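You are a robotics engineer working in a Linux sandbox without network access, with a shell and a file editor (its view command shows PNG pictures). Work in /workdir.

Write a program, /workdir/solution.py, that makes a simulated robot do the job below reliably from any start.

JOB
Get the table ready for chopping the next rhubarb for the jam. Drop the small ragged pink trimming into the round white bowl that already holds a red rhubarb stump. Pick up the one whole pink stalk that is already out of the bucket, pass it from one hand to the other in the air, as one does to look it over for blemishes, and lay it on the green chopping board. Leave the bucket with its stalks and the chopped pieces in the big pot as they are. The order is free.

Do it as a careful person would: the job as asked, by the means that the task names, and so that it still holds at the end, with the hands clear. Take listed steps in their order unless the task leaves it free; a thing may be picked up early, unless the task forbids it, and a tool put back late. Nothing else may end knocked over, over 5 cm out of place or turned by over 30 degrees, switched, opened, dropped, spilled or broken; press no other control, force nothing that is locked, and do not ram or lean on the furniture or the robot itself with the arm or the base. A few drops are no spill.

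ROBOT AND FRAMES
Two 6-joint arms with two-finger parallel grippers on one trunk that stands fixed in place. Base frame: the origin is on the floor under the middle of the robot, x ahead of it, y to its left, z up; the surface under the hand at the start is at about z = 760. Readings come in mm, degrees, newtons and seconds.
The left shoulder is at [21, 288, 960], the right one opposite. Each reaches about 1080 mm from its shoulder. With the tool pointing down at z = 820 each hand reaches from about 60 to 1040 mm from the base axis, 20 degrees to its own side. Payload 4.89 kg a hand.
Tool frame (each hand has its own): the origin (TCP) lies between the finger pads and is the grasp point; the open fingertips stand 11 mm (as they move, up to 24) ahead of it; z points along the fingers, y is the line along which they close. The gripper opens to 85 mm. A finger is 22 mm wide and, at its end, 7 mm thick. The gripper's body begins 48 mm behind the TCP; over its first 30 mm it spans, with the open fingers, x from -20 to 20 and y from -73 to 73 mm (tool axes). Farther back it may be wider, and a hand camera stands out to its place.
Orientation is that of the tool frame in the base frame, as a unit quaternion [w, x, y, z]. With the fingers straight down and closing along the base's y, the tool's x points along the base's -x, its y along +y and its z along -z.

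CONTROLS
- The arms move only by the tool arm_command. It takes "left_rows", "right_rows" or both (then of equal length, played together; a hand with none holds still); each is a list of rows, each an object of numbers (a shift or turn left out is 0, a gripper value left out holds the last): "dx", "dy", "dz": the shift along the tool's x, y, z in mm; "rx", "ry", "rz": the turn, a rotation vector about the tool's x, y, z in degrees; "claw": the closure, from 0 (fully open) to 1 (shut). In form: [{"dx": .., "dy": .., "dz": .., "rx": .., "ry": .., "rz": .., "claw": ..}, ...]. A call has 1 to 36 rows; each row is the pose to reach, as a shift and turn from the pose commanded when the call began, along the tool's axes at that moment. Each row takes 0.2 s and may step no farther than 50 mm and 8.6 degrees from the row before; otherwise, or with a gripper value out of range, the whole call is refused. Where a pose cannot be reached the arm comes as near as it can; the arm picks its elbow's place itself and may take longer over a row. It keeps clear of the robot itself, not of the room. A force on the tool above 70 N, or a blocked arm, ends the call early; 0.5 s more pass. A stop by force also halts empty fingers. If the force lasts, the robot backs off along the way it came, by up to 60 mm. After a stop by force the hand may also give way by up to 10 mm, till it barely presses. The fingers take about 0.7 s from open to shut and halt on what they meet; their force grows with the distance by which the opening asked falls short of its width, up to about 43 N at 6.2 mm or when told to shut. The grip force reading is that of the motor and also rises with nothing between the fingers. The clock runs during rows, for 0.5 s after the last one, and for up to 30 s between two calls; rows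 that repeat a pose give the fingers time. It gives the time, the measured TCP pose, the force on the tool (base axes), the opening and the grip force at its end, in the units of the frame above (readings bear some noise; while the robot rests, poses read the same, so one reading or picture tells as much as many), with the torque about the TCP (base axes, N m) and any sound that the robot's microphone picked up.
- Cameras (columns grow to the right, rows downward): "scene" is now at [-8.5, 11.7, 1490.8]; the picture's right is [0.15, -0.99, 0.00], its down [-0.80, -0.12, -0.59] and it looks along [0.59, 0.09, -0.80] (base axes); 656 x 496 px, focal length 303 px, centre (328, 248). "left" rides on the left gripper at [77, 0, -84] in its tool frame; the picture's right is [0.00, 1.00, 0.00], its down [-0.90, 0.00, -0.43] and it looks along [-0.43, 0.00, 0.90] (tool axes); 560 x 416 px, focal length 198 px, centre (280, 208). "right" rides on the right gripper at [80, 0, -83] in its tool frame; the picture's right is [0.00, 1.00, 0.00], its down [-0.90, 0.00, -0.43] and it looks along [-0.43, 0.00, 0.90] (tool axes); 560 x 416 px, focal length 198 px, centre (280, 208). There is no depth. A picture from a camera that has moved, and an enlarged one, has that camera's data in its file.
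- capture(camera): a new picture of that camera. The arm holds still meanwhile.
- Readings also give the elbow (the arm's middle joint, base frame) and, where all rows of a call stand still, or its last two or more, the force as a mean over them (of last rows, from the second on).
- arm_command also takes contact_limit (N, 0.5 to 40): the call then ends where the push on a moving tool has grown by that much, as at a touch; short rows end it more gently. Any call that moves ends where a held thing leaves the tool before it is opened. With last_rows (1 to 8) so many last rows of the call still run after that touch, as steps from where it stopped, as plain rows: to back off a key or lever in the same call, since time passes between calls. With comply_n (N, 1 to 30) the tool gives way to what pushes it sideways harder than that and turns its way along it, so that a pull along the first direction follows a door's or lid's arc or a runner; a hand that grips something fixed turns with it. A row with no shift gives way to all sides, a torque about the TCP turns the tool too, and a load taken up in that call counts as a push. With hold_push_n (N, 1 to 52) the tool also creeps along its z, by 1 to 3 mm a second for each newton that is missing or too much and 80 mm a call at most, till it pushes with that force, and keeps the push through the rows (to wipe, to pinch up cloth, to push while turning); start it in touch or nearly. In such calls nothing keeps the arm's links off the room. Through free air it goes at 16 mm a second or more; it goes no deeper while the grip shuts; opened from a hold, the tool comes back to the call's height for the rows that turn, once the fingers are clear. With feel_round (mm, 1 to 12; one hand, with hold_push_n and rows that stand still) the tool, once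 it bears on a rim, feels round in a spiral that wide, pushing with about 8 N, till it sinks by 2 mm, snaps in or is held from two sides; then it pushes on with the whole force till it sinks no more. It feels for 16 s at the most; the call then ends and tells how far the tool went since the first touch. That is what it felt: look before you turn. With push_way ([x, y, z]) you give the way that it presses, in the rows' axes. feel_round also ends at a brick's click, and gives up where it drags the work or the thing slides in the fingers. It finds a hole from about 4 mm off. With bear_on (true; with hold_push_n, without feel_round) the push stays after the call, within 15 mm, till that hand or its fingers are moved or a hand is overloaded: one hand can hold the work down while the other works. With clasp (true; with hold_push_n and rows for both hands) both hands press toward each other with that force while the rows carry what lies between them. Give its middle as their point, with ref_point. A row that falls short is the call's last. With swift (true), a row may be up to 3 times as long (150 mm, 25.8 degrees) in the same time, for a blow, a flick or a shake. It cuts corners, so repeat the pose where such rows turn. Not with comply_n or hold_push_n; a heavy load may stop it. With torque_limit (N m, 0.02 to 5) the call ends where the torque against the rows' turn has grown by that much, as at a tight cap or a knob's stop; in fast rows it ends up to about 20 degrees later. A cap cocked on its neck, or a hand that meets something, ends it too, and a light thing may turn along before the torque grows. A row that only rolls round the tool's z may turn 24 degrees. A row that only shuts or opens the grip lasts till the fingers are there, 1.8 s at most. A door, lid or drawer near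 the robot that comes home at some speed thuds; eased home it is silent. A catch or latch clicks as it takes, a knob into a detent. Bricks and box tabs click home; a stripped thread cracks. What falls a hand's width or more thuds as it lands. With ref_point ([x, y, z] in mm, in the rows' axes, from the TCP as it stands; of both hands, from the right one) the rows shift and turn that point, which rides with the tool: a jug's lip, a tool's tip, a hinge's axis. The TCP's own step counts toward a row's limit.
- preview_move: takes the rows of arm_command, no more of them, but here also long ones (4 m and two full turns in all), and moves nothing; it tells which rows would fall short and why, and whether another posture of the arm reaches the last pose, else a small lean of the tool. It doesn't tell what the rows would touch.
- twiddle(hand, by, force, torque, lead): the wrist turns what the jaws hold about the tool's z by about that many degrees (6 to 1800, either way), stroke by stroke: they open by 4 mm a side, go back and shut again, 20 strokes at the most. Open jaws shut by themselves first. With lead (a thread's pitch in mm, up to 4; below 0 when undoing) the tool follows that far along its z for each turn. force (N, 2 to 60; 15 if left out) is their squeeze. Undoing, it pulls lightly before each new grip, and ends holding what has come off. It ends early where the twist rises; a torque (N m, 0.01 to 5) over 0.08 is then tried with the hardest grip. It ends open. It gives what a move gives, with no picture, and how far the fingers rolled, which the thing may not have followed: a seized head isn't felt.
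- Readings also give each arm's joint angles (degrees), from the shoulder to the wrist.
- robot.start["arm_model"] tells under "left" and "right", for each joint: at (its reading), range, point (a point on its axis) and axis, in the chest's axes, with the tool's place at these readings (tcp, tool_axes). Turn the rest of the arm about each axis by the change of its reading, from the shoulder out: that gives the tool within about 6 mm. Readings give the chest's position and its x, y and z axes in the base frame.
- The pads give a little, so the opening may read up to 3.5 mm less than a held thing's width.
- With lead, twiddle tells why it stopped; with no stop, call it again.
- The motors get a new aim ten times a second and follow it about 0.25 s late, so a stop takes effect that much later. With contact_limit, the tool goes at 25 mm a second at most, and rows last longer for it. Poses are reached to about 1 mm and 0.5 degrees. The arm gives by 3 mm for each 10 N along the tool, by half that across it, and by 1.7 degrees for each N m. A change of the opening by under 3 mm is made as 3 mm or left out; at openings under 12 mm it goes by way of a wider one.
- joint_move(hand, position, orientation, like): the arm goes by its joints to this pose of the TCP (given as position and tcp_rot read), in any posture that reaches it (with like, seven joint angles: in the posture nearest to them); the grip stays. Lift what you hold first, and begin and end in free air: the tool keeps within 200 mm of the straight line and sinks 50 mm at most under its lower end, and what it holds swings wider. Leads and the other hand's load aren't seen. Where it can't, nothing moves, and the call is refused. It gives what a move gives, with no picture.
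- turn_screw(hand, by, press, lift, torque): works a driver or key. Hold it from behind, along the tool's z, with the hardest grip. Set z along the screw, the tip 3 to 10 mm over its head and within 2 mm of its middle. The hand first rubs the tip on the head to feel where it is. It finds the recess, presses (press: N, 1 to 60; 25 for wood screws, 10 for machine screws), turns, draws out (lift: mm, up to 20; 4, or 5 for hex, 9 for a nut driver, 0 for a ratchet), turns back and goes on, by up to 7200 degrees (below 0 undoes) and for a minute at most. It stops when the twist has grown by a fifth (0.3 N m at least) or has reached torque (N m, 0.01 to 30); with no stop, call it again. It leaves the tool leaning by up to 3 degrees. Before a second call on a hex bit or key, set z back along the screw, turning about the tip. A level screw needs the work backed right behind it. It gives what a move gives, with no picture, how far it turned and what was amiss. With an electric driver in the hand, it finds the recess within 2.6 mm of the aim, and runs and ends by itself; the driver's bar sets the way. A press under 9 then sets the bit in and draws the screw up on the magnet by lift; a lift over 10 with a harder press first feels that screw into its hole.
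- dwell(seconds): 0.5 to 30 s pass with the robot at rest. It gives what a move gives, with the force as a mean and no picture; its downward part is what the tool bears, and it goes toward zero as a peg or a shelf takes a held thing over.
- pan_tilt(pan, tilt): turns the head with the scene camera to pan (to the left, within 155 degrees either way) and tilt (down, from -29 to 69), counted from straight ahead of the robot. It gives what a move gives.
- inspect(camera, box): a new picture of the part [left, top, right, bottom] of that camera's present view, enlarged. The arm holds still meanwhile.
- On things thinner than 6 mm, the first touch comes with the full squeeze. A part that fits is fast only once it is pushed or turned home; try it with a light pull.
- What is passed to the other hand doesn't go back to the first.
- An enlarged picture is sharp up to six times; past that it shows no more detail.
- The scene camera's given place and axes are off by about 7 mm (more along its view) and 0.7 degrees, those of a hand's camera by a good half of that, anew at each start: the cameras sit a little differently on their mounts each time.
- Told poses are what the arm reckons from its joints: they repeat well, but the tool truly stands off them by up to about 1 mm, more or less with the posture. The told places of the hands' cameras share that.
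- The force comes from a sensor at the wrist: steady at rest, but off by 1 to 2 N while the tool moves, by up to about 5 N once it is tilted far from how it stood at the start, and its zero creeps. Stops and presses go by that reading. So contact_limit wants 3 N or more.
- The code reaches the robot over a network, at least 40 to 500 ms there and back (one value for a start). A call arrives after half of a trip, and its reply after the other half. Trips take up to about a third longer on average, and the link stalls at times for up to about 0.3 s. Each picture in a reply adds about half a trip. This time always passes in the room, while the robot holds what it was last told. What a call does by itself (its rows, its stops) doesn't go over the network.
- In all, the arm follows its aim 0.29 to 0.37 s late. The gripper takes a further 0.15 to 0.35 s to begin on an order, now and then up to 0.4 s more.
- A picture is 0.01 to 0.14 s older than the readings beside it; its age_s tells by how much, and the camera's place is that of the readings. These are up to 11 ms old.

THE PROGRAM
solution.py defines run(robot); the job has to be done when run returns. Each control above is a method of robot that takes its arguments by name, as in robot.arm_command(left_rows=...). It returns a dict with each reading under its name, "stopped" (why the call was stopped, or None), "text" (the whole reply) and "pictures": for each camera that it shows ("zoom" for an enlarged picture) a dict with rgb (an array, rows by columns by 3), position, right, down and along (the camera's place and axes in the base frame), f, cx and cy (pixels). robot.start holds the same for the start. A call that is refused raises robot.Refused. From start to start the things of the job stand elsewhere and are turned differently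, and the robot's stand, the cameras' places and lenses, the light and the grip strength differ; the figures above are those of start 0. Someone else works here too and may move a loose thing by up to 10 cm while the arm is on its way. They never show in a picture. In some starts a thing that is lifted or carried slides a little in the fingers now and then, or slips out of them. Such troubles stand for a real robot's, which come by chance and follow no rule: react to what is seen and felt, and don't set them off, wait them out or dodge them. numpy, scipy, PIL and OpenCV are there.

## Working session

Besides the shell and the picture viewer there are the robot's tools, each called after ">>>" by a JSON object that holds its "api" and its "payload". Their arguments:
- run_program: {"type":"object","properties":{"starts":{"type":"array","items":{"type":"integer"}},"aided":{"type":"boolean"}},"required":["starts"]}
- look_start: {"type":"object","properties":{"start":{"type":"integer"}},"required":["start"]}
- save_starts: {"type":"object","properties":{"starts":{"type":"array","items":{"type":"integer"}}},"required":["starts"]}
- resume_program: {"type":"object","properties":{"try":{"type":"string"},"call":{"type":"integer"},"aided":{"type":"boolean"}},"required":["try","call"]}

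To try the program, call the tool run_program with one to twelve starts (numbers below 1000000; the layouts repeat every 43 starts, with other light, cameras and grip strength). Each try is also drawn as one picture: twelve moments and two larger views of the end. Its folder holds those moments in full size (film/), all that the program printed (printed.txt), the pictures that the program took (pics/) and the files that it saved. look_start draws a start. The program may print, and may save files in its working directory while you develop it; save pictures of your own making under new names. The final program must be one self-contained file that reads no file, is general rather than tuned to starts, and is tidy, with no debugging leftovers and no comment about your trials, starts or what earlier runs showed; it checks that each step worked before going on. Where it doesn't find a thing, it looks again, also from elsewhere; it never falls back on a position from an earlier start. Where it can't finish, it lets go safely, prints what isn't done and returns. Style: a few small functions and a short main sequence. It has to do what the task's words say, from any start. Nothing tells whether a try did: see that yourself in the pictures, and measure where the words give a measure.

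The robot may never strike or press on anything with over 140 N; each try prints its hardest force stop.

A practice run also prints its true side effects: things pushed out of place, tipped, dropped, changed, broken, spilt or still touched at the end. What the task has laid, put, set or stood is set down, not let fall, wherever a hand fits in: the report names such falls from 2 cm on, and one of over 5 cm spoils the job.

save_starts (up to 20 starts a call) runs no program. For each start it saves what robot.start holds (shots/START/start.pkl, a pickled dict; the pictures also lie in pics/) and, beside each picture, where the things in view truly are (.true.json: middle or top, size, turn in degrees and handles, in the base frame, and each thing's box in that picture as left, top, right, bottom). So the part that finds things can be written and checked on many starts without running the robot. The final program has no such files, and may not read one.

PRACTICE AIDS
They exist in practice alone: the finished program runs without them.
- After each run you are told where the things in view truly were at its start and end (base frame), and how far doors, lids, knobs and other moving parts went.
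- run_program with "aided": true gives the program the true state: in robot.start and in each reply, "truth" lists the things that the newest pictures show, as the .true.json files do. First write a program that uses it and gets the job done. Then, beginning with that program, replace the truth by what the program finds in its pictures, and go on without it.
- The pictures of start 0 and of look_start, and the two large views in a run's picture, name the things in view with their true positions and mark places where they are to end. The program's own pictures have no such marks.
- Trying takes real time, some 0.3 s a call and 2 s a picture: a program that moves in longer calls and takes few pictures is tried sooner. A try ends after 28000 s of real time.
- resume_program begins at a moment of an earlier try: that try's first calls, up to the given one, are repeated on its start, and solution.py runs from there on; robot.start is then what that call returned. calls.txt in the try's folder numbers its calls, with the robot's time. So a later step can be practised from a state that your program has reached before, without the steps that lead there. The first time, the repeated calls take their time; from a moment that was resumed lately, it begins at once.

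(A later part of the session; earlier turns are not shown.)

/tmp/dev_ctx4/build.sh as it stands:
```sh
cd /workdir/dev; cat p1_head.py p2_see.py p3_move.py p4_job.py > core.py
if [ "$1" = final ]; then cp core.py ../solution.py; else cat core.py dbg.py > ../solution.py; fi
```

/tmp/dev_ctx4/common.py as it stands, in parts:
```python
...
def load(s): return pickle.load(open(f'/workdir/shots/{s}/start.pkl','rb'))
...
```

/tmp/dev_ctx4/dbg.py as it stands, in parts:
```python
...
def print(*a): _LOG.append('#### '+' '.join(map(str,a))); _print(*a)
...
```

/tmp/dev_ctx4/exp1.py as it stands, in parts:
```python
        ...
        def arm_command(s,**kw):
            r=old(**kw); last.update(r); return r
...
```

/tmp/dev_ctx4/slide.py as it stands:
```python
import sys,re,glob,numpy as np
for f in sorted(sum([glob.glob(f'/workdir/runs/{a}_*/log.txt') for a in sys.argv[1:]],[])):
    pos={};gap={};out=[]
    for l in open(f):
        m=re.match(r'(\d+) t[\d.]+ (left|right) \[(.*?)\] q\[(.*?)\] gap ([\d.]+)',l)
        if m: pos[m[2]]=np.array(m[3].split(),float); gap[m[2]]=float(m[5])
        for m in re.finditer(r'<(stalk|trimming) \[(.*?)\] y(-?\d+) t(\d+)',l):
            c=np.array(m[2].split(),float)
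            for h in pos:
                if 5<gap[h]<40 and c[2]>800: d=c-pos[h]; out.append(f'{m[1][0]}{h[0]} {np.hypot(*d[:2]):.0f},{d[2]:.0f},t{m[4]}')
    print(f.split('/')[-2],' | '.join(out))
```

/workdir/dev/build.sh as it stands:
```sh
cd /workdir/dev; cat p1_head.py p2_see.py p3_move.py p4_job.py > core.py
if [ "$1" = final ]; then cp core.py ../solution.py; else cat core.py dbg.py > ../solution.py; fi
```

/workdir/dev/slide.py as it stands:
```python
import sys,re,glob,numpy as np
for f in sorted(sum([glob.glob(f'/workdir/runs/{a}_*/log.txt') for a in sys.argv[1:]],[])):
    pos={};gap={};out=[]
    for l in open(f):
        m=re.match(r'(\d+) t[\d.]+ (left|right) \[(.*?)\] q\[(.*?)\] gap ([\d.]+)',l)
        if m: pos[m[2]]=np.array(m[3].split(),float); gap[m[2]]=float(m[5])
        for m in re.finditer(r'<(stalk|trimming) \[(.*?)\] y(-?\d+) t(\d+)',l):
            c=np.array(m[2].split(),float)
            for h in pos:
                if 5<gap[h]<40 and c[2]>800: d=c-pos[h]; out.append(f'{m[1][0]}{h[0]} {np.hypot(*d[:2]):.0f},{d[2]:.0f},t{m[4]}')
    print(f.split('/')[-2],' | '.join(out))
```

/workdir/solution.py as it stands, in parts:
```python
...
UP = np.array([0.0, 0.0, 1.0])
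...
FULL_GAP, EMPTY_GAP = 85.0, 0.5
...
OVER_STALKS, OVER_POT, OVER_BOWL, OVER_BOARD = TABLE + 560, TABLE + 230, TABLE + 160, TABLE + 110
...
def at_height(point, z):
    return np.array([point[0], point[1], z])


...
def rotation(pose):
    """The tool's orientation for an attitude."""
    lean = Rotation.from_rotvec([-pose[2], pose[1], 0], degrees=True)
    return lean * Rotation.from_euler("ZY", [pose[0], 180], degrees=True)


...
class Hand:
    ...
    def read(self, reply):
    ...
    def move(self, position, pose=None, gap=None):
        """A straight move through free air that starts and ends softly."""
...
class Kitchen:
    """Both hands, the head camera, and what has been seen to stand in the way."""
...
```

```bash
cd /workdir; sed -n 17,32p runs/035_start2043/calls.txt | tr '\n' ';'; bash dev/build.sh
```

```text
17 32.5 s capture;18 35.2 s arm_command;19 37.2 s arm_command;20 38.8 s arm_command;21 41.2 s arm_command;22 43.1 s arm_command;23 45.6 s arm_command;24 47.4 s arm_command;25 49.0 s arm_command;26 50.9 s arm_command;27 58.1 s arm_command;28 58.4 s capture;29 58.9 s capture;30 59.4 s capture;31 60.0 s capture;32 67.7 s arm_command;
```

>>> {"api": "run_program", "payload": {"starts": [2040,2043], "aided": true}}

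```text
start 2040: the program ran to its end; ended at 127 s after 71 calls; force stops 0; side effects: none; picture: runs/037_start2040/film.png
truly, at the start (base frame, mm): rhubarb trimming middle [560.0, -88.0, 765.0], turned -150.0 degrees; scrap bowl middle [710.0, -130.0, 794.0], turned 90.0 degrees; rhubarb stalk middle [381.0, 328.0, 769.0], turned 78.0 degrees; chopping board middle [374.0, -129.0, 764.0], turned 91.0 degrees; rhubarb stalk middle [481.0, -423.0, 1023.0], turned 97.0 degrees; rhubarb stalk middle [496.0, -402.0, 959.0], turned 40.0 degrees; rhubarb stalk middle [402.0, -387.0, 962.0], turned 91.0 degrees; rhubarb stalk middle [527.0, -448.0, 959.0], turned -9.0 degrees; rhubarb stalk middle [540.0, -470.0, 988.0], turned 88.0 degrees; rhubarb stalk middle [461.0, -389.0, 902.0], turned 95.0 degrees; rhubarb stalk middle [438.0, -476.0, 996.0], turned 163.0 degrees; rhubarb stalk middle [539.0, -429.0, 907.0], turned 7.0 degrees; rhubarb stalk middle [387.0, -470.0, 1001.0], turned 152.0 degrees; rhubarb stalk middle [471.0, -473.0, 934.0], turned 119.0 degrees; rhubarb stalk middle [377.0, -461.0, 967.0], turned 109.0 degrees; rhubarb stalk middle [497.0, -465.0, 913.0], turned -7.0 degrees
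truly, at the end (base frame, mm): rhubarb trimming middle [716.0, -123.0, 793.0], turned -150.0 degrees; scrap bowl middle [710.0, -130.0, 794.0], turned 90.0 degrees; rhubarb stalk middle [362.0, -129.0, 777.0], turned 59.0 degrees; chopping board middle [374.0, -129.0, 764.0], turned 91.0 degrees; rhubarb stalk middle [402.0, -387.0, 962.0], turned 91.0 degrees; rhubarb stalk middle [481.0, -423.0, 1023.0], turned 97.0 degrees; sugar tub middle [560.0, 500.0, 833.0], turned 50.0 degrees; rhubarb stalk middle [387.0, -470.0, 1001.0], turned 152.0 degrees; rhubarb stalk middle [377.0, -461.0, 967.0], turned 109.0 degrees; rhubarb stalk middle [438.0, -476.0, 996.0], turned 163.0 degrees; rhubarb stalk middle [379.0, -516.0, 991.0], turned 134.0 degrees
truly, parts that move: shutter button slides from 0 (shut) to 2 (open) mm: -0 at the start, -0 to -0 on the way, -0 at the end; bucket handle turns from 0 (shut) to 251 (open) degrees: -0 at the start, -0 to -0 on the way, -0 at the end
done: the trimming into the bowl
done: the stalk onto the board

start 2043: the program ran to its end; ended at 149 s after 71 calls; force stops 0; side effects: none; picture: runs/037_start2043/film.png
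truly, at the start (base frame, mm): rhubarb trimming middle [611.0, -263.0, 765.0], turned 90.0 degrees; scrap bowl middle [760.0, -230.0, 794.0], turned 90.0 degrees; rhubarb stalk middle [357.0, 100.0, 769.0], turned 128.0 degrees; chopping board middle [424.0, -229.0, 764.0], turned 91.0 degrees; rhubarb stalk middle [452.0, -487.0, 962.0], turned 91.0 degrees; rhubarb stalk middle [531.0, -523.0, 1023.0], turned 97.0 degrees; stock pot middle [713.0, 74.0, 840.0], turned 94.0 degrees; rhubarb stalk middle [546.0, -502.0, 959.0], turned 40.0 degrees; rhubarb stalk middle [437.0, -570.0, 1001.0], turned 152.0 degrees; rhubarb stalk middle [427.0, -561.0, 967.0], turned 109.0 degrees; rhubarb stalk middle [511.0, -489.0, 902.0], turned 95.0 degrees; rhubarb piece middle [678.0, 71.0, 775.0], turned 90.0 degrees; rhubarb stalk middle [488.0, -576.0, 996.0], turned 163.0 degrees; rhubarb piece middle [676.0, 106.0, 772.0], turned 90.0 degrees; rhubarb piece middle [681.0, 36.0, 773.0], turned 90.0 degrees; rhubarb stalk middle [477.0, -536.0, 901.0], turned 58.0 degrees
truly, at the end (base frame, mm): rhubarb trimming middle [767.0, -243.0, 796.0], turned 93.0 degrees; scrap bowl middle [760.0, -230.0, 794.0], turned 90.0 degrees; rhubarb stalk middle [417.0, -233.0, 777.0], turned 59.0 degrees; chopping board middle [424.0, -229.0, 764.0], turned 91.0 degrees; sugar tub middle [610.0, 400.0, 833.0], turned 50.0 degrees
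truly, parts that move: shutter button slides from 0 (shut) to 2 (open) mm: -0 at the start, -0 to -0 on the way, -0 at the end; bucket handle turns from 0 (shut) to 251 (open) degrees: -0 at the start, -0 to -0 on the way, -0 at the end
done: the trimming into the bowl
done: the stalk onto the board
```

```bash
cd /workdir; python3 dev/slide.py 018 020 037 | cut -d'|' -f1 | tr '\n' ';'; python3 - <<'E'
import json
for r in ('037_start2043','037_start2040'):
    P=json.load(open(f'/workdir/runs/{r}/path.json'))['path']
    print(r,[(n,round(d['left_position'][2]),d['left_finger_gap'],d['left_finger_force']) for n,h,rows,d,st in P if 20<=n<30 and h=='left'])
E
```

```text
018_start129 tl 16,-19,t3 ;018_start158 tl 17,-16,t10 ;018_start201 tl 23,-16,t15 ;018_start21 tl 26,-11,t22 ;018_start215 tl 22,-18,t4 ;018_start228 tl 19,-18,t11 ;018_start258 tl 14,-19,t2 ;018_start30 tl 13,-18,t8 ;018_start301 tl 11,-19,t2 ;018_start316 tl 18,-12,t26 ;018_start329 tl 18,-15,t14 ;018_start7 tl 17,-19,t6 ;020_start13 tl 15,-18,t16 ;020_start14 tl 16,-19,t5 ;020_start15 tl 23,-11,t25 ;020_start16 tl 19,-13,t22 ;020_start17 tl 13,-17,t11 ;020_start18 tl 15,-20,t13 ;020_start19 tl 16,-19,t5 ;020_start20 tl 22,-12,t25 ;020_start22 tl 18,-12,t25 ;020_start24 tl 23,-13,t18 ;037_start2040 tl 17,-18,t5 ;037_start2043 tl 19,-13,t25 ;037_start2043 [(20, 783, 58.5, 0.1), (21, 784, 29.7, 30.8), (22, 784, 30.9, 5.1), (23, 873, 30.9, 5.8), (24, 920, 30.9, 5.1), (25, 921, 30.9, 5.6), (27, 905, 30.9, 5.5), (28, 828, 30.9, 5.3), (29, 828, 48.0, 0.1)]
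037_start2040 [(20, 783, 58.3, 0.1), (21, 784, 27.1, 35.4), (22, 784, 28.1, 6.6), (23, 873, 28.1, 5.9), (24, 920, 28.1, 6.2), (25, 920, 28.1, 6.1), (27, 905, 28.1, 6.4), (28, 831, 28.1, 6.0), (29, 831, 48.5, 0.0)]
```

```bash
cd /workdir; bash dev/build.sh final; cp solution.py /tmp/solution_v3.py; python3 -c "
print([s for s in range(3010,3060) if s%43<32][:32])"
```

```text
[3010, 3011, 3012, 3013, 3014, 3015, 3016, 3017, 3018, 3019, 3020, 3021, 3022, 3023, 3024, 3025, 3026, 3027, 3028, 3029, 3030, 3031, 3032, 3033, 3034, 3035, 3036, 3037, 3038, 3039, 3040, 3041]
```

>>> {"api": "run_program", "payload": {"starts": [3010,3011,3012,3014,3017,3020,3022,3026,3031,3035,3038,3039]}}

```text
start 3010: the program ran to its end; ended at 151 s after 80 calls; force stops 0; side effects: none; picture: runs/038_start3010/film.png
truly, at the start (base frame, mm): rhubarb trimming middle [566.0, -58.0, 765.0], turned -83.0 degrees; scrap bowl middle [710.0, -130.0, 794.0], turned 90.0 degrees; rhubarb stalk middle [354.0, 214.0, 769.0], turned 86.0 degrees; chopping board middle [374.0, -129.0, 764.0], turned 91.0 degrees; rhubarb stalk middle [481.0, -423.0, 1023.0], turned 97.0 degrees; rhubarb stalk middle [496.0, -402.0, 959.0], turned 40.0 degrees; rhubarb stalk middle [527.0, -448.0, 959.0], turned -9.0 degrees; rhubarb stalk middle [540.0, -470.0, 988.0], turned 88.0 degrees; rhubarb stalk middle [402.0, -387.0, 962.0], turned 91.0 degrees; rhubarb stalk middle [539.0, -429.0, 907.0], turned 7.0 degrees; rhubarb stalk middle [461.0, -389.0, 902.0], turned 95.0 degrees; rhubarb stalk middle [565.0, -484.0, 933.0], turned -31.0 degrees; rhubarb stalk middle [438.0, -476.0, 996.0], turned 163.0 degrees; rhubarb stalk middle [518.0, -457.0, 897.0], turned 1.0 degrees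; rhubarb stalk middle [497.0, -465.0, 913.0], turned -7.0 degrees; rhubarb stalk middle [471.0, -473.0, 934.0], turned 119.0 degrees
truly, at the end (base frame, mm): rhubarb trimming middle [703.0, -120.0, 788.0], turned -81.0 degrees; scrap bowl middle [710.0, -130.0, 794.0], turned 90.0 degrees; rhubarb stalk middle [356.0, -134.0, 777.0], turned 60.0 degrees; chopping board middle [374.0, -129.0, 764.0], turned 91.0 degrees; rhubarb stalk middle [402.0, -387.0, 962.0], turned 91.0 degrees; rhubarb stalk middle [481.0, -423.0, 1023.0], turned 97.0 degrees; sugar tub middle [560.0, 500.0, 833.0], turned 50.0 degrees; rhubarb stalk middle [387.0, -470.0, 1001.0], turned 152.0 degrees; rhubarb stalk middle [377.0, -461.0, 967.0], turned 109.0 degrees; rhubarb stalk middle [438.0, -476.0, 996.0], turned 163.0 degrees; rhubarb stalk middle [379.0, -516.0, 991.0], turned 134.0 degrees; rhubarb stalk middle [373.0, -515.0, 975.0], turned 180.0 degrees
truly, parts that move: shutter button slides from 0 (shut) to 2 (open) mm: -0 at the start, -0 to -0 on the way, -0 at the end; bucket handle turns from 0 (shut) to 251 (open) degrees: -0 at the start, -0 to -0 on the way, -0 at the end
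went wrong: the trimming slipped out of the left hand
done: the trimming into the bowl
done: the stalk onto the board

start 3011: the simulator could not run this start; take another

start 3012: the program ran to its end; ended at 136 s after 71 calls; force stops 0; side effects: none; picture: runs/038_start3012/film.png
truly, at the start (base frame, mm): rhubarb trimming middle [665.0, -115.0, 765.0], turned -88.0 degrees; scrap bowl middle [810.0, -180.0, 794.0], turned 90.0 degrees; rhubarb stalk middle [475.0, 141.0, 769.0], turned -138.0 degrees; chopping board middle [474.0, -179.0, 764.0], turned 91.0 degrees; rhubarb stalk middle [502.0, -437.0, 962.0], turned 91.0 degrees; rhubarb stalk middle [477.0, -511.0, 967.0], turned 109.0 degrees; stock pot middle [763.0, 124.0, 840.0], turned 94.0 degrees; rhubarb stalk middle [487.0, -520.0, 1001.0], turned 152.0 degrees; rhubarb stalk middle [581.0, -473.0, 1023.0], turned 97.0 degrees; rhubarb stalk middle [561.0, -439.0, 902.0], turned 95.0 degrees; rhubarb stalk middle [596.0, -452.0, 959.0], turned 40.0 degrees; rhubarb stalk middle [527.0, -486.0, 901.0], turned 58.0 degrees; rhubarb stalk middle [538.0, -526.0, 996.0], turned 163.0 degrees; rhubarb piece middle [728.0, 121.0, 775.0], turned 90.0 degrees; rhubarb piece middle [758.0, 193.0, 772.0], turned 90.0 degrees; rhubarb piece middle [761.0, 158.0, 772.0], turned 90.0 degrees
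truly, at the end (base frame, mm): rhubarb trimming middle [808.0, -166.0, 790.0], turned -83.0 degrees; scrap bowl middle [810.0, -180.0, 794.0], turned 90.0 degrees; rhubarb stalk middle [464.0, -177.0, 777.0], turned -122.0 degrees; chopping board middle [474.0, -179.0, 764.0], turned 91.0 degrees
truly, parts that move: shutter button slides from 0 (shut) to 2 (open) mm: -0 at the start, -0 to -0 on the way, -0 at the end; bucket handle turns from 0 (shut) to 251 (open) degrees: -0 at the start, -0 to -0 on the way, -0 at the end
done: the trimming into the bowl
done: the stalk onto the board

start 3014: the program ran to its end; ended at 169 s after 86 calls; force stops 0; side effects: none; picture: runs/038_start3014/film.png
truly, at the start (base frame, mm): rhubarb trimming middle [634.0, -136.0, 765.0], turned 170.0 degrees; scrap bowl middle [760.0, -130.0, 794.0], turned 90.0 degrees; rhubarb stalk middle [331.0, 357.0, 769.0], turned -93.0 degrees; chopping board middle [395.0, 6.0, 764.0], turned 5.0 degrees; rhubarb stalk middle [452.0, -387.0, 962.0], turned 91.0 degrees; rhubarb stalk middle [531.0, -423.0, 1023.0], turned 97.0 degrees; sugar tub middle [610.0, 500.0, 833.0], turned 50.0 degrees; rhubarb stalk middle [546.0, -402.0, 959.0], turned 40.0 degrees; lid middle [775.0, 545.0, 853.0], turned 90.0 degrees; jam funnel middle [740.0, 423.0, 793.0], turned -170.0 degrees; rhubarb stalk middle [511.0, -389.0, 902.0], turned 95.0 degrees; rhubarb stalk middle [437.0, -470.0, 1001.0], turned 152.0 degrees; lid middle [868.0, 395.0, 853.0], turned 90.0 degrees; rhubarb stalk middle [427.0, -461.0, 967.0], turned 109.0 degrees; rhubarb stalk middle [488.0, -476.0, 996.0], turned 163.0 degrees; lid middle [868.0, 490.0, 853.0], turned 90.0 degrees
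truly, at the end (base frame, mm): rhubarb trimming middle [775.0, -142.0, 793.0], turned 126.0 degrees; scrap bowl middle [760.0, -130.0, 794.0], turned 90.0 degrees; rhubarb stalk middle [403.0, 26.0, 777.0], turned -143.0 degrees; chopping board middle [395.0, 6.0, 764.0], turned 5.0 degrees; rhubarb stalk middle [452.0, -387.0, 962.0], turned 91.0 degrees; rhubarb stalk middle [437.0, -470.0, 1001.0], turned 152.0 degrees; sugar tub middle [610.0, 500.0, 833.0], turned 50.0 degrees; rhubarb stalk middle [531.0, -423.0, 1023.0], turned 97.0 degrees
truly, parts that move: shutter button slides from 0 (shut) to 2 (open) mm: -0 at the start, -0 to -0 on the way, -0 at the end; bucket handle turns from 0 (shut) to 251 (open) degrees: -0 at the start, -0 to -0 on the way, -0 at the end
done: the trimming into the bowl
done: the stalk onto the board

start 3017: the program ran to its end; ended at 137 s after 71 calls; force stops 0; side effects: none; picture: runs/038_start3017/film.png
truly, at the start (base frame, mm): rhubarb trimming middle [598.0, -92.0, 765.0], turned 5.0 degrees; scrap bowl middle [760.0, -130.0, 794.0], turned 90.0 degrees; rhubarb stalk middle [316.0, 221.0, 769.0], turned 94.0 degrees; chopping board middle [424.0, -129.0, 764.0], turned 91.0 degrees; rhubarb stalk middle [452.0, -387.0, 962.0], turned 91.0 degrees; rhubarb stalk middle [427.0, -461.0, 967.0], turned 109.0 degrees; rhubarb stalk middle [437.0, -470.0, 1001.0], turned 152.0 degrees; rhubarb stalk middle [531.0, -423.0, 1023.0], turned 97.0 degrees; rhubarb stalk middle [511.0, -389.0, 902.0], turned 95.0 degrees; rhubarb stalk middle [546.0, -402.0, 959.0], turned 40.0 degrees; rhubarb stalk middle [477.0, -436.0, 901.0], turned 58.0 degrees; rhubarb stalk middle [488.0, -476.0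, 996.0], turned 163.0 degrees; rhubarb stalk middle [450.0, -502.0, 969.0], turned -155.0 degrees; rhubarb stalk middle [471.0, -496.0, 961.0], turned 115.0 degrees; rhubarb stalk middle [423.0, -515.0, 975.0], turned 180.0 degrees; rhubarb stalk middle [429.0, -516.0, 991.0], turned 134.0 degrees
truly, at the end (base frame, mm): rhubarb trimming middle [749.0, -126.0, 790.0], turned -44.0 degrees; scrap bowl middle [760.0, -130.0, 794.0], turned 90.0 degrees; rhubarb stalk middle [410.0, -132.0, 777.0], turned 61.0 degrees; chopping board middle [424.0, -129.0, 764.0], turned 91.0 degrees; rhubarb stalk middle [452.0, -387.0, 962.0], turned 91.0 degrees; rhubarb stalk middle [437.0, -470.0, 1001.0], turned 152.0 degrees; sugar tub middle [610.0, 500.0, 833.0], turned 50.0 degrees; rhubarb stalk middle [531.0, -423.0, 1023.0], turned 97.0 degrees; rhubarb stalk middle [427.0, -461.0, 967.0], turned 109.0 degrees
truly, parts that move: bucket handle turns from 0 (shut) to 251 (open) degrees: -0 at the start, -0 to -0 on the way, -0 at the end; shutter button slides from 0 (shut) to 2 (open) mm: -0 at the start, -0 to -0 on the way, -0 at the end
done: the trimming into the bowl
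done: the stalk onto the board

start 3020: the program ran to its end; ended at 153 s after 71 calls; force stops 0; side effects: none; picture: runs/038_start3020/film.png
truly, at the start (base frame, mm): rhubarb trimming middle [561.0, -213.0, 765.0], turned 90.0 degrees; scrap bowl middle [710.0, -180.0, 794.0], turned 90.0 degrees; rhubarb stalk middle [319.0, 182.0, 769.0], turned 44.0 degrees; chopping board middle [374.0, -179.0, 764.0], turned 91.0 degrees; stock pot middle [663.0, 124.0, 840.0], turned 94.0 degrees; rhubarb stalk middle [402.0, -437.0, 962.0], turned 91.0 degrees; rhubarb piece middle [593.0, 118.0, 775.0], turned 90.0 degrees; rhubarb piece middle [628.0, 121.0, 775.0], turned 90.0 degrees; rhubarb piece middle [631.0, 86.0, 773.0], turned 90.0 degrees; rhubarb piece middle [633.0, 51.0, 773.0], turned 90.0 degrees; rhubarb piece middle [626.0, 156.0, 772.0], turned 90.0 degrees; rhubarb piece middle [665.0, 88.0, 772.0], turned 90.0 degrees; rhubarb piece middle [623.0, 191.0, 772.0], turned 90.0 degrees; rhubarb piece middle [663.0, 123.0, 771.0], turned 90.0 degrees; rhubarb piece middle [661.0, 158.0, 772.0], turned 90.0 degrees; rhubarb piece middle [668.0, 54.0, 773.0], turned 90.0 degrees
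truly, at the end (base frame, mm): rhubarb trimming middle [715.0, -188.0, 796.0], turned 87.0 degrees; scrap bowl middle [710.0, -180.0, 794.0], turned 90.0 degrees; rhubarb stalk middle [364.0, -183.0, 777.0], turned 60.0 degrees; chopping board middle [374.0, -179.0, 764.0], turned 91.0 degrees; sugar tub middle [560.0, 450.0, 833.0], turned 50.0 degrees; rhubarb stalk middle [402.0, -437.0, 962.0], turned 91.0 degrees; rhubarb stalk middle [481.0, -473.0, 1023.0], turned 97.0 degrees; rhubarb stalk middle [387.0, -520.0, 1001.0], turned 152.0 degrees
truly, parts that move: shutter button slides from 0 (shut) to 2 (open) mm: -0 at the start, -0 to -0 on the way, -0 at the end; bucket handle turns from 0 (shut) to 251 (open) degrees: -0 at the start, -0 to -0 on the way, -0 at the end
done: the trimming into the bowl
done: the stalk onto the board

start 3022: the program ran to its end; ended at 140 s after 71 calls; force stops 0; side effects: none; picture: runs/038_start3022/film.png
truly, at the start (base frame, mm): rhubarb trimming middle [619.0, -125.0, 765.0], turned 97.0 degrees; scrap bowl middle [760.0, -130.0, 794.0], turned 90.0 degrees; rhubarb stalk middle [376.0, 238.0, 769.0], turned 65.0 degrees; chopping board middle [424.0, -128.0, 764.0], turned 91.0 degrees; rhubarb stalk middle [531.0, -423.0, 1023.0], turned 97.0 degrees; rhubarb stalk middle [546.0, -402.0, 959.0], turned 40.0 degrees; rhubarb stalk middle [577.0, -448.0, 959.0], turned -9.0 degrees; rhubarb stalk middle [590.0, -470.0, 988.0], turned 88.0 degrees; rhubarb stalk middle [589.0, -429.0, 907.0], turned 7.0 degrees; rhubarb stalk middle [615.0, -484.0, 933.0], turned -31.0 degrees; rhubarb stalk middle [511.0, -388.0, 902.0], turned 95.0 degrees; rhubarb stalk middle [569.0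, -456.0, 897.0], turned 1.0 degrees; rhubarb stalk middle [452.0, -387.0, 962.0], turned 91.0 degrees; rhubarb stalk middle [547.0, -465.0, 913.0], turned -7.0 degrees; rhubarb stalk middle [522.0, -472.0, 934.0], turned 119.0 degrees; rhubarb stalk middle [489.0, -476.0, 996.0], turned 163.0 degrees
truly, at the end (base frame, mm): rhubarb trimming middle [766.0, -136.0, 795.0], turned 94.0 degrees; scrap bowl middle [760.0, -130.0, 794.0], turned 90.0 degrees; rhubarb stalk middle [413.0, -133.0, 777.0], turned 59.0 degrees; chopping board middle [424.0, -128.0, 764.0], turned 91.0 degrees; rhubarb stalk middle [452.0, -387.0, 962.0], turned 91.0 degrees; rhubarb stalk middle [437.0, -470.0, 1001.0], turned 152.0 degrees; sugar tub middle [610.0, 500.0, 833.0], turned 50.0 degrees; rhubarb stalk middle [531.0, -423.0, 1023.0], turned 97.0 degrees; rhubarb stalk middle [427.0, -461.0, 967.0], turned 109.0 degrees
truly, parts that move: bucket handle turns from 0 (shut) to 251 (open) degrees: -0 at the start, -0 to -0 on the way, -0 at the end; shutter button slides from 0 (shut) to 2 (open) mm: -0 at the start, -0 to -0 on the way, -0 at the end
done: the trimming into the bowl
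done: the stalk onto the board

start 3026: the program ran to its end; ended at 193 s after 98 calls; force stops 0; side effects: none; picture: runs/038_start3026/film.png
truly, at the start (base frame, mm): rhubarb trimming middle [661.0, -163.0, 765.0], turned 90.0 degrees; scrap bowl middle [810.0, -130.0, 794.0], turned 90.0 degrees; rhubarb stalk middle [513.0, 218.0, 769.0], turned 60.0 degrees; chopping board middle [474.0, -129.0, 764.0], turned 91.0 degrees; rhubarb stalk middle [502.0, -387.0, 962.0], turned 91.0 degrees; rhubarb stalk middle [581.0, -423.0, 1023.0], turned 97.0 degrees; rhubarb stalk middle [487.0, -470.0, 1001.0], turned 152.0 degrees; rhubarb stalk middle [477.0, -461.0, 967.0], turned 109.0 degrees; rhubarb stalk middle [596.0, -402.0, 959.0], turned 40.0 degrees; rhubarb stalk middle [538.0, -476.0, 996.0], turned 163.0 degrees; rhubarb stalk middle [561.0, -389.0, 902.0], turned 95.0 degrees; rhubarb stalk middle [527.0, -436.0, 901.0], turned 58.0 degrees; rhubarb stalk middle [479.0, -516.0, 991.0], turned 134.0 degrees; rhubarb stalk middle [500.0, -502.0, 969.0], turned -155.0 degrees; rhubarb stalk middle [473.0, -515.0, 975.0], turned 180.0 degrees; rhubarb stalk middle [521.0, -496.0, 961.0], turned 115.0 degrees
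truly, at the end (base frame, mm): rhubarb trimming middle [822.0, -139.0, 794.0], turned 117.0 degrees; scrap bowl middle [810.0, -130.0, 794.0], turned 90.0 degrees; rhubarb stalk middle [466.0, -135.0, 777.0], turned 60.0 degrees; chopping board middle [474.0, -129.0, 764.0], turned 91.0 degrees
truly, parts that move: shutter button slides from 0 (shut) to 2 (open) mm: -0 at the start, -0 to -0 on the way, -0 at the end; bucket handle turns from 0 (shut) to 251 (open) degrees: -0 at the start, -0 to -0 on the way, -0 at the end
went wrong: the trimming slipped out of the left hand
done: the trimming into the bowl
done: the stalk onto the board

start 3031: the program ran to its end; ended at 150 s after 71 calls; force stops 0; side effects: none; picture: runs/038_start3031/film.png
truly, at the start (base frame, mm): rhubarb trimming middle [658.0, -133.0, 765.0], turned 34.0 degrees; scrap bowl middle [810.0, -180.0, 794.0], turned 90.0 degrees; rhubarb stalk middle [437.0, 200.0, 769.0], turned -133.0 degrees; chopping board middle [474.0, -179.0, 764.0], turned 91.0 degrees; rhubarb stalk middle [502.0, -437.0, 962.0], turned 91.0 degrees; rhubarb stalk middle [581.0, -473.0, 1023.0], turned 97.0 degrees; rhubarb stalk middle [487.0, -520.0, 1001.0], turned 152.0 degrees; rhubarb stalk middle [477.0, -511.0, 967.0], turned 109.0 degrees; rhubarb stalk middle [596.0, -452.0, 959.0], turned 40.0 degrees; rhubarb stalk middle [561.0, -439.0, 902.0], turned 95.0 degrees; rhubarb stalk middle [538.0, -526.0, 996.0], turned 163.0 degrees; rhubarb stalk middle [527.0, -486.0, 901.0], turned 58.0 degrees; rhubarb stalk middle [500.0, -552.0, 969.0], turned -155.0 degrees; rhubarb stalk middle [521.0, -546.0, 961.0], turned 115.0 degrees; rhubarb stalk middle [479.0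, -566.0, 991.0], turned 134.0 degrees; rhubarb stalk middle [473.0, -565.0, 975.0], turned 180.0 degrees
truly, at the end (base frame, mm): rhubarb trimming middle [814.0, -189.0, 796.0], turned 77.0 degrees; scrap bowl middle [810.0, -180.0, 794.0], turned 90.0 degrees; rhubarb stalk middle [457.0, -177.0, 777.0], turned -122.0 degrees; chopping board middle [474.0, -179.0, 764.0], turned 91.0 degrees
truly, parts that move: bucket handle turns from 0 (shut) to 251 (open) degrees: -0 at the start, -0 to -0 on the way, -0 at the end; shutter button slides from 0 (shut) to 2 (open) mm: -0 at the start, -0 to -0 on the way, -0 at the end
done: the trimming into the bowl
done: the stalk onto the board

start 3035: the program ran to its end; ended at 160 s after 71 calls; force stops 0; side effects: none; picture: runs/038_start3035/film.png
truly, at the start (base frame, mm): rhubarb trimming middle [561.0, -262.0, 765.0], turned 90.0 degrees; scrap bowl middle [710.0, -230.0, 794.0], turned 90.0 degrees; rhubarb stalk middle [390.0, 225.0, 769.0], turned 99.0 degrees; chopping board middle [346.0, -121.0, 764.0], turned -2.0 degrees; rhubarb stalk middle [481.0, -523.0, 1023.0], turned 97.0 degrees; rhubarb stalk middle [496.0, -502.0, 959.0], turned 40.0 degrees; rhubarb stalk middle [540.0, -570.0, 988.0], turned 88.0 degrees; stock pot middle [663.0, 74.0, 840.0], turned 94.0 degrees; rhubarb stalk middle [527.0, -548.0, 959.0], turned -9.0 degrees; rhubarb piece middle [658.0, 143.0, 772.0], turned 90.0 degrees; rhubarb piece middle [623.0, 141.0, 772.0], turned 90.0 degrees; rhubarb stalk middle [539.0, -529.0, 907.0], turned 7.0 degrees; rhubarb piece middle [693.0, 146.0, 772.0], turned 90.0 degrees; lid middle [818.0, 295.0, 853.0], turned 90.0 degrees; rhubarb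 piece middle [661.0, 109.0, 772.0], turned 90.0 degrees; rhubarb piece middle [626.0, 106.0, 772.0], turned 90.0 degrees
truly, at the end (base frame, mm): rhubarb trimming middle [714.0, -239.0, 797.0], turned 81.0 degrees; scrap bowl middle [710.0, -230.0, 794.0], turned 90.0 degrees; rhubarb stalk middle [349.0, -101.0, 777.0], turned 32.0 degrees; chopping board middle [346.0, -121.0, 764.0], turned -2.0 degrees; sugar tub middle [560.0, 400.0, 833.0], turned 50.0 degrees
truly, parts that move: shutter button slides from 0 (shut) to 2 (open) mm: -0 at the start, -0 to -0 on the way, -0 at the end; bucket handle turns from 0 (shut) to 251 (open) degrees: -0 at the start, -0 to -0 on the way, -0 at the end
done: the trimming into the bowl
done: the stalk onto the board

start 3038: the program ran to its end; ended at 138 s after 71 calls; force stops 0; side effects: none; picture: runs/038_start3038/film.png
truly, at the start (base frame, mm): rhubarb trimming middle [561.0, -263.0, 765.0], turned 90.0 degrees; scrap bowl middle [710.0, -230.0, 794.0], turned 90.0 degrees; rhubarb stalk middle [342.0, 215.0, 769.0], turned 109.0 degrees; chopping board middle [374.0, -229.0, 764.0], turned 91.0 degrees; rhubarb stalk middle [481.0, -523.0, 1023.0], turned 97.0 degrees; rhubarb stalk middle [496.0, -502.0, 959.0], turned 40.0 degrees; rhubarb stalk middle [540.0, -570.0, 988.0], turned 88.0 degrees; rhubarb stalk middle [527.0, -548.0, 959.0], turned -9.0 degrees; rhubarb stalk middle [539.0, -529.0, 907.0], turned 7.0 degrees; rhubarb stalk middle [565.0, -584.0, 933.0], turned -31.0 degrees; rhubarb stalk middle [402.0, -487.0, 962.0], turned 91.0 degrees; rhubarb stalk middle [461.0, -489.0, 902.0], turned 95.0 degrees; rhubarb stalk middle [438.0, -576.0, 996.0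], turned 163.0 degrees; rhubarb stalk middle [518.0, -557.0, 897.0], turned 1.0 degrees; rhubarb stalk middle [497.0, -565.0, 913.0], turned -7.0 degrees; rhubarb stalk middle [471.0, -573.0, 934.0], turned 119.0 degrees
truly, at the end (base frame, mm): rhubarb trimming middle [716.0, -240.0, 796.0], turned 90.0 degrees; scrap bowl middle [710.0, -230.0, 794.0], turned 90.0 degrees; rhubarb stalk middle [363.0, -231.0, 777.0], turned 59.0 degrees; chopping board middle [374.0, -229.0, 764.0], turned 91.0 degrees; sugar tub middle [560.0, 400.0, 833.0], turned 50.0 degrees
truly, parts that move: shutter button slides from 0 (shut) to 2 (open) mm: -0 at the start, -0 to -0 on the way, -0 at the end; bucket handle turns from 0 (shut) to 251 (open) degrees: -0 at the start, -0 to -0 on the way, -0 at the end
done: the trimming into the bowl
done: the stalk onto the board

start 3039: the program ran to its end; ended at 128 s after 71 calls; force stops 0; side effects: none; picture: runs/038_start3039/film.png
truly, at the start (base frame, mm): rhubarb trimming middle [569.0, -75.0, 765.0], turned 97.0 degrees; scrap bowl middle [710.0, -130.0, 794.0], turned 90.0 degrees; rhubarb stalk middle [345.0, 229.0, 769.0], turned 72.0 degrees; chopping board middle [374.0, -129.0, 764.0], turned 91.0 degrees; rhubarb stalk middle [481.0, -423.0, 1023.0], turned 97.0 degrees; rhubarb stalk middle [496.0, -402.0, 959.0], turned 40.0 degrees; rhubarb stalk middle [402.0, -387.0, 962.0], turned 91.0 degrees; rhubarb stalk middle [527.0, -448.0, 959.0], turned -9.0 degrees; rhubarb stalk middle [540.0, -470.0, 988.0], turned 88.0 degrees; rhubarb stalk middle [461.0, -389.0, 902.0], turned 95.0 degrees; rhubarb stalk middle [438.0, -476.0, 996.0], turned 163.0 degrees; rhubarb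 stalk middle [539.0, -429.0, 907.0], turned 7.0 degrees; stock pot middle [663.0, 174.0, 840.0], turned 94.0 degrees; rhubarb stalk middle [387.0, -470.0, 1001.0], turned 152.0 degrees; rhubarb stalk middle [471.0, -473.0, 934.0], turned 119.0 degrees; rhubarb stalk middle [377.0, -461.0, 967.0], turned 109.0 degrees
truly, at the end (base frame, mm): rhubarb trimming middle [716.0, -139.0, 796.0], turned 94.0 degrees; scrap bowl middle [710.0, -130.0, 794.0], turned 90.0 degrees; rhubarb stalk middle [366.0, -126.0, 777.0], turned 59.0 degrees; chopping board middle [374.0, -129.0, 764.0], turned 91.0 degrees; rhubarb stalk middle [402.0, -387.0, 962.0], turned 91.0 degrees; rhubarb stalk middle [481.0, -423.0, 1023.0], turned 97.0 degrees; rhubarb stalk middle [387.0, -470.0, 1001.0], turned 152.0 degrees; sugar tub middle [560.0, 500.0, 833.0], turned 50.0 degrees; rhubarb stalk middle [377.0, -461.0, 967.0], turned 109.0 degrees; rhubarb stalk middle [438.0, -476.0, 996.0], turned 163.0 degrees; rhubarb stalk middle [379.0, -516.0, 991.0], turned 134.0 degrees
truly, parts that move: shutter button slides from 0 (shut) to 2 (open) mm: -0 at the start, -0 to -0 on the way, -0 at the end
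done: the trimming into the bowl
done: the stalk onto the board
```

```bash
cd /workdir; for r in 038_start3010 038_start3026; do sed -n 17,34p runs/$r/calls.txt | sed 's/ s / /; s/arm_command/A/' | tr '\n' ';'; echo; done; bash dev/build.sh final; cat >> solution.py <<'E'

def run(robot):
    k=Kitchen(robot); h=k.left
    def cmd(rows,**o):
        r=robot.arm_command(left_rows=rows,**o); h.read(r); print((r['clock'],round(h.position[2]),h.gap,r['left_finger_force'],'LEFT' if r['stopped'] else ''),end=' '); return False
    def truth():
        r=robot.capture(camera='left'); T=r.get('truth') or []; T=T['things'] if isinstance(T,dict) else T
        print([(t['centre'],t['yaw'],t['tilt']) for t in T if 'trimming' in t['name']])
    h.command=cmd; h.holding='x'; print(h.gap)
    SQ=1.5
    if SQ: cmd([{"claw": 1 - (h.gap - SQ) / FULL_GAP}])
    h.move(h.position - h.rotation.apply(90 * UP)); h.move(at_height(h.position, OVER_BOWL)); truth()
    for d in (1,-1,1,-1): h.move(h.position+[0,120*d,0]); 
    truth()
E
cp solution.py /tmp/probe_sq.py
```

```text
17 28.7 capture;18 31.2 A;19 33.3 A;20 34.7 A;21 36.2 A;22 37.9 A;23 40.1 A;24 41.9 A;25 45.0 A;26 45.2 capture;27 46.8 A;28 51.6 A;29 53.2 A;30 54.8 A;31 57.1 A;32 62.9 A;33 63.1 capture;34 63.4 capture;
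17 28.1 capture;18 30.6 A;19 32.5 A;20 33.8 A;21 36.0 A;22 37.7 A;23 39.4 A;24 40.8 A;25 42.3 A;26 44.4 A;27 51.2 A;28 51.3 capture;29 51.5 capture;30 51.8 capture;31 52.1 capture;32 59.2 A;33 61.8 A;34 61.9 capture;
```

>>> {"api": "resume_program", "payload": {"try": "038_start3026", "call": 21, "aided": true}}

```text
start 3026: the program ran to its end; ended at 52 s after 9 calls; force stops 0; side effects: none; picture: runs/039_start3026/film.png
truly, at the start (base frame, mm): rhubarb trimming middle [661.0, -163.0, 765.0], turned 90.0 degrees; scrap bowl middle [810.0, -130.0, 794.0], turned 90.0 degrees; rhubarb stalk middle [513.0, 218.0, 769.0], turned 60.0 degrees; chopping board middle [474.0, -129.0, 764.0], turned 91.0 degrees; rhubarb stalk middle [502.0, -387.0, 962.0], turned 91.0 degrees; rhubarb stalk middle [581.0, -423.0, 1023.0], turned 97.0 degrees; rhubarb stalk middle [487.0, -470.0, 1001.0], turned 152.0 degrees; rhubarb stalk middle [477.0, -461.0, 967.0], turned 109.0 degrees; rhubarb stalk middle [596.0, -402.0, 959.0], turned 40.0 degrees; rhubarb stalk middle [538.0, -476.0, 996.0], turned 163.0 degrees; rhubarb stalk middle [561.0, -389.0, 902.0], turned 95.0 degrees; rhubarb stalk middle [527.0, -436.0, 901.0], turned 58.0 degrees; rhubarb stalk middle [479.0, -516.0, 991.0], turned 134.0 degrees; rhubarb stalk middle [500.0, -502.0, 969.0], turned -155.0 degrees; rhubarb stalk middle [473.0, -515.0, 975.0], turned 180.0 degrees; rhubarb stalk middle [521.0, -496.0, 961.0], turned 115.0 degrees
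truly, at the end (base frame, mm): rhubarb trimming middle [689.0, -158.0, 765.0], turned 78.0 degrees; scrap bowl middle [810.0, -130.0, 794.0], turned 90.0 degrees; rhubarb stalk middle [513.0, 218.0, 769.0], turned 60.0 degrees; chopping board middle [474.0, -129.0, 764.0], turned 91.0 degrees; rhubarb stump middle [819.0, -128.0, 783.0], turned 90.0 degrees; wrist strap middle [619.0, -353.0, 762.0]; rhubarb stalk middle [596.0, -402.0, 959.0], turned 40.0 degrees; rhubarb stalk middle [561.0, -389.0, 902.0], turned 95.0 degrees; shutter button middle [728.0, -373.0, 772.0], slid to -0.0 (shut 0.0, open 2.0); wooden spoon middle [780.0, -368.0, 768.0], turned 90.0 degrees; rhubarb stalk middle [639.0, -429.0, 907.0], turned 7.0 degrees; camera remote middle [730.0, -373.0, 766.0], turned 82.0 degrees; rhubarb stalk middle [502.0, -387.0, 962.0], turned 91.0 degrees; rhubarb stalk middle [627.0, -448.0, 959.0], turned -9.0 degrees; rhubarb stalk middle [581.0, -423.0, 1023.0], turned 97.0 degrees; rhubarb stalk middle [527.0, -436.0, 901.0], turned 58.0 degrees
truly, parts that move: shutter button slides from 0 (shut) to 2 (open) mm: -0 at the start, -0 to -0 on the way, -0 at the end
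30.3
(37.7, 784, 31.4, 7.8, '') (39.4, 862, 28.5, 0.1, 'LEFT') (41.4, 920, 28.5, 0.1, '') [([689.0, -158.0, 765.0], 78.0, 3)]
(44.1, 920, 28.5, 0.0, '') (46.7, 920, 28.5, 0.1, '') (49.2, 920, 28.5, 0.1, '') (51.8, 920, 28.5, 0.1, '') [([689.0, -158.0, 765.0], 78.0, 3)]
```

>>> {"api": "resume_program", "payload": {"try": "038_start3010", "call": 21, "aided": true}}

```text
start 3010: the program crashed; ended at 49 s after 7 calls; force stops 0; side effects: none; picture: runs/040_start3010/film.png
truly, at the start (base frame, mm): rhubarb trimming middle [566.0, -58.0, 765.0], turned -83.0 degrees; scrap bowl middle [710.0, -130.0, 794.0], turned 90.0 degrees; rhubarb stalk middle [354.0, 214.0, 769.0], turned 86.0 degrees; chopping board middle [374.0, -129.0, 764.0], turned 91.0 degrees; rhubarb stalk middle [481.0, -423.0, 1023.0], turned 97.0 degrees; rhubarb stalk middle [496.0, -402.0, 959.0], turned 40.0 degrees; rhubarb stalk middle [527.0, -448.0, 959.0], turned -9.0 degrees; rhubarb stalk middle [540.0, -470.0, 988.0], turned 88.0 degrees; rhubarb stalk middle [402.0, -387.0, 962.0], turned 91.0 degrees; rhubarb stalk middle [539.0, -429.0, 907.0], turned 7.0 degrees; rhubarb stalk middle [461.0, -389.0, 902.0], turned 95.0 degrees; rhubarb stalk middle [565.0, -484.0, 933.0], turned -31.0 degrees; rhubarb stalk middle [438.0, -476.0, 996.0], turned 163.0 degrees; rhubarb stalk middle [518.0, -457.0, 897.0], turned 1.0 degrees; rhubarb stalk middle [497.0, -465.0, 913.0], turned -7.0 degrees; rhubarb stalk middle [471.0, -473.0, 934.0], turned 119.0 degrees
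truly, at the end (base frame, mm): rhubarb trimming middle [528.0, -37.0, 765.0], turned -83.0 degrees; scrap bowl middle [710.0, -130.0, 794.0], turned 90.0 degrees; rhubarb stalk middle [354.0, 214.0, 769.0], turned 86.0 degrees; chopping board middle [374.0, -129.0, 764.0], turned 91.0 degrees; stock pot middle [663.0, 174.0, 840.0], turned 94.0 degrees; rhubarb stump middle [719.0, -128.0, 783.0], turned 90.0 degrees; ladle middle [822.0, 175.0, 804.0], turned 90.0 degrees; wrist strap middle [519.0, -353.0, 762.0]; wooden spoon middle [680.0, -368.0, 768.0], turned 90.0 degrees; shutter button middle [628.0, -373.0, 772.0], slid to -0.0 (shut 0.0, open 2.0); camera remote middle [630.0, -373.0, 766.0], turned 82.0 degrees; rhubarb stalk middle [496.0, -402.0, 959.0], turned 40.0 degrees; rhubarb stalk middle [481.0, -423.0, 1023.0], turned 97.0 degrees; rhubarb stalk middle [402.0, -387.0, 962.0], turned 91.0 degrees; rhubarb stalk middle [461.0, -389.0, 902.0], turned 95.0 degrees; rhubarb stalk middle [387.0, -470.0, 1001.0], turned 152.0 degrees
truly, parts that move: shutter button slides from 0 (shut) to 2 (open) mm: -0 at the start, -0 to -0 on the way, -0 at the end
31.3
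(37.9, 783, 32.3, 4.6, '') (40.1, 872, 32.0, 5.0, '') (41.9, 920, 32.0, 4.6, '') [([567.0, -60.0, 902.0], -84.0, 3)]
(44.9, 920, 32.0, 4.8, '') (47.5, 920, 32.0, 4.9, '') (49.0, 920, 29.9, 0.1, 'LEFT') Traceback (most recent call last):
  File "<frozen runpy>", line 203, in _run_module_as_main
  File "<frozen runpy>", line 88, in _run_code
  File "solution.py", line 870, in run
    for d in (1,-1,1,-1): h.move(h.position+[0,120*d,0]);
                          ~~~~~~^^^^^^^^^^^^^^^^^^^^^^^^
  File "solution.py", line 372, in move
    raise Trouble(f"the {self.side} hand could not finish a move")
<run_path>.Trouble: the left hand could not finish a move
```

```bash
cd /workdir; sed 's/    SQ=1.5/    SQ=0/; s/for d in (1,-1,1,-1): h.move(h.position+\[0,120\*d,0\]); /for d in (1,-1,1,-1):\n        with suppress(Trouble): h.move(h.position+[0,120*d,0])/' /tmp/probe_sq.py > solution.py; tail -7 solution.py
```

```text
    h.command=cmd; h.holding='x'; print(h.gap)
    SQ=0
    if SQ: cmd([{"claw": 1 - (h.gap - SQ) / FULL_GAP}])
    h.move(h.position - h.rotation.apply(90 * UP)); h.move(at_height(h.position, OVER_BOWL)); truth()
    for d in (1,-1,1,-1):
        with suppress(Trouble): h.move(h.position+[0,120*d,0])
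    truth()
```

>>> {"api": "resume_program", "payload": {"try": "038_start3026", "call": 21, "aided": true}}

```text
start 3026: the program ran to its end; ended at 51 s after 8 calls; force stops 0; side effects: trimming is still touched; picture: runs/041_start3026/film.png
truly, at the start (base frame, mm): rhubarb trimming middle [661.0, -163.0, 765.0], turned 90.0 degrees; scrap bowl middle [810.0, -130.0, 794.0], turned 90.0 degrees; rhubarb stalk middle [513.0, 218.0, 769.0], turned 60.0 degrees; chopping board middle [474.0, -129.0, 764.0], turned 91.0 degrees; rhubarb stalk middle [502.0, -387.0, 962.0], turned 91.0 degrees; rhubarb stalk middle [581.0, -423.0, 1023.0], turned 97.0 degrees; rhubarb stalk middle [487.0, -470.0, 1001.0], turned 152.0 degrees; rhubarb stalk middle [477.0, -461.0, 967.0], turned 109.0 degrees; rhubarb stalk middle [596.0, -402.0, 959.0], turned 40.0 degrees; rhubarb stalk middle [538.0, -476.0, 996.0], turned 163.0 degrees; rhubarb stalk middle [561.0, -389.0, 902.0], turned 95.0 degrees; rhubarb stalk middle [527.0, -436.0, 901.0], turned 58.0 degrees; rhubarb stalk middle [479.0, -516.0, 991.0], turned 134.0 degrees; rhubarb stalk middle [500.0, -502.0, 969.0], turned -155.0 degrees; rhubarb stalk middle [473.0, -515.0, 975.0], turned 180.0 degrees; rhubarb stalk middle [521.0, -496.0, 961.0], turned 115.0 degrees
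truly, at the end (base frame, mm): rhubarb trimming middle [670.0, -163.0, 901.0], turned 86.0 degrees; scrap bowl middle [810.0, -130.0, 794.0], turned 90.0 degrees; rhubarb stalk middle [513.0, 218.0, 769.0], turned 60.0 degrees; chopping board middle [474.0, -129.0, 764.0], turned 91.0 degrees; rhubarb stump middle [819.0, -128.0, 783.0], turned 90.0 degrees; wrist strap middle [619.0, -353.0, 762.0]; rhubarb stalk middle [596.0, -402.0, 959.0], turned 40.0 degrees; rhubarb stalk middle [561.0, -389.0, 902.0], turned 95.0 degrees; shutter button middle [728.0, -373.0, 772.0], slid to -0.0 (shut 0.0, open 2.0); wooden spoon middle [780.0, -368.0, 768.0], turned 90.0 degrees; camera remote middle [730.0, -373.0, 766.0], turned 82.0 degrees; rhubarb stalk middle [639.0, -429.0, 907.0], turned 7.0 degrees; rhubarb stalk middle [502.0, -387.0, 962.0], turned 91.0 degrees; rhubarb stalk middle [627.0, -448.0, 959.0], turned -9.0 degrees; rhubarb stalk middle [581.0, -423.0, 1023.0], turned 97.0 degrees; rhubarb stalk middle [527.0, -436.0, 901.0], turned 58.0 degrees
truly, parts that move: bucket handle turns from 0 (shut) to 251 (open) degrees: -0 at the start, -0 to -0 on the way, -0 at the end; shutter button slides from 0 (shut) to 2 (open) mm: -0 at the start, -0 to -0 on the way, -0 at the end
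30.3
(38.2, 873, 30.3, 38.8, '') (39.9, 920, 30.3, 38.7, '') [([669.0, -164.0, 901.0], 90.0, 2)]
(42.6, 920, 30.3, 38.5, '') (45.2, 920, 30.3, 38.7, '') (47.8, 920, 28.9, 38.4, '') (50.3, 920, 28.9, 39.1, '') [([670.0, -163.0, 900.0], 86.0, 2)]
```

>>> {"api": "resume_program", "payload": {"try": "038_start3010", "call": 21, "aided": true}}

```text
start 3010: the program ran to its end; ended at 51 s after 8 calls; force stops 0; side effects: trimming is still touched; picture: runs/042_start3010/film.png
truly, at the start (base frame, mm): rhubarb trimming middle [566.0, -58.0, 765.0], turned -83.0 degrees; scrap bowl middle [710.0, -130.0, 794.0], turned 90.0 degrees; rhubarb stalk middle [354.0, 214.0, 769.0], turned 86.0 degrees; chopping board middle [374.0, -129.0, 764.0], turned 91.0 degrees; rhubarb stalk middle [481.0, -423.0, 1023.0], turned 97.0 degrees; rhubarb stalk middle [496.0, -402.0, 959.0], turned 40.0 degrees; rhubarb stalk middle [527.0, -448.0, 959.0], turned -9.0 degrees; rhubarb stalk middle [540.0, -470.0, 988.0], turned 88.0 degrees; rhubarb stalk middle [402.0, -387.0, 962.0], turned 91.0 degrees; rhubarb stalk middle [539.0, -429.0, 907.0], turned 7.0 degrees; rhubarb stalk middle [461.0, -389.0, 902.0], turned 95.0 degrees; rhubarb stalk middle [565.0, -484.0, 933.0], turned -31.0 degrees; rhubarb stalk middle [438.0, -476.0, 996.0], turned 163.0 degrees; rhubarb stalk middle [518.0, -457.0, 897.0], turned 1.0 degrees; rhubarb stalk middle [497.0, -465.0, 913.0], turned -7.0 degrees; rhubarb stalk middle [471.0, -473.0, 934.0], turned 119.0 degrees
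truly, at the end (base frame, mm): rhubarb trimming middle [567.0, -60.0, 902.0], turned -84.0 degrees; scrap bowl middle [710.0, -130.0, 794.0], turned 90.0 degrees; rhubarb stalk middle [354.0, 214.0, 769.0], turned 86.0 degrees; chopping board middle [374.0, -129.0, 764.0], turned 91.0 degrees; rhubarb stump middle [719.0, -128.0, 783.0], turned 90.0 degrees; stock pot middle [663.0, 174.0, 840.0], turned 94.0 degrees; wrist strap middle [519.0, -353.0, 762.0]; wooden spoon middle [680.0, -368.0, 768.0], turned 90.0 degrees; shutter button middle [628.0, -373.0, 772.0], slid to -0.0 (shut 0.0, open 2.0); rhubarb stalk middle [496.0, -402.0, 959.0], turned 40.0 degrees; camera remote middle [630.0, -373.0, 766.0], turned 82.0 degrees; rhubarb stalk middle [461.0, -389.0, 902.0], turned 95.0 degrees; rhubarb stalk middle [539.0, -429.0, 907.0], turned 7.0 degrees; rhubarb stalk middle [402.0, -387.0, 962.0], turned 91.0 degrees; rhubarb stalk middle [527.0, -448.0, 959.0], turned -9.0 degrees; rhubarb stalk middle [481.0, -423.0, 1023.0], turned 97.0 degrees
truly, parts that move: shutter button slides from 0 (shut) to 2 (open) mm: -0 at the start, -0 to -0 on the way, -0 at the end
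31.3
(38.4, 872, 30.9, 35.7, '') (40.2, 920, 30.9, 35.8, '') [([567.0, -60.0, 902.0], -84.0, 3)]
(43.1, 921, 30.9, 35.8, '') (45.8, 920, 30.9, 36.1, '') (48.4, 921, 30.9, 35.6, '') (51.0, 920, 30.9, 35.4, '') [([567.0, -60.0, 902.0], -84.0, 3)]
```

```bash
cd /workdir; sed -i 's/    SQ=0/    SQ=2.8/' solution.py
```

```text
(no output)
```

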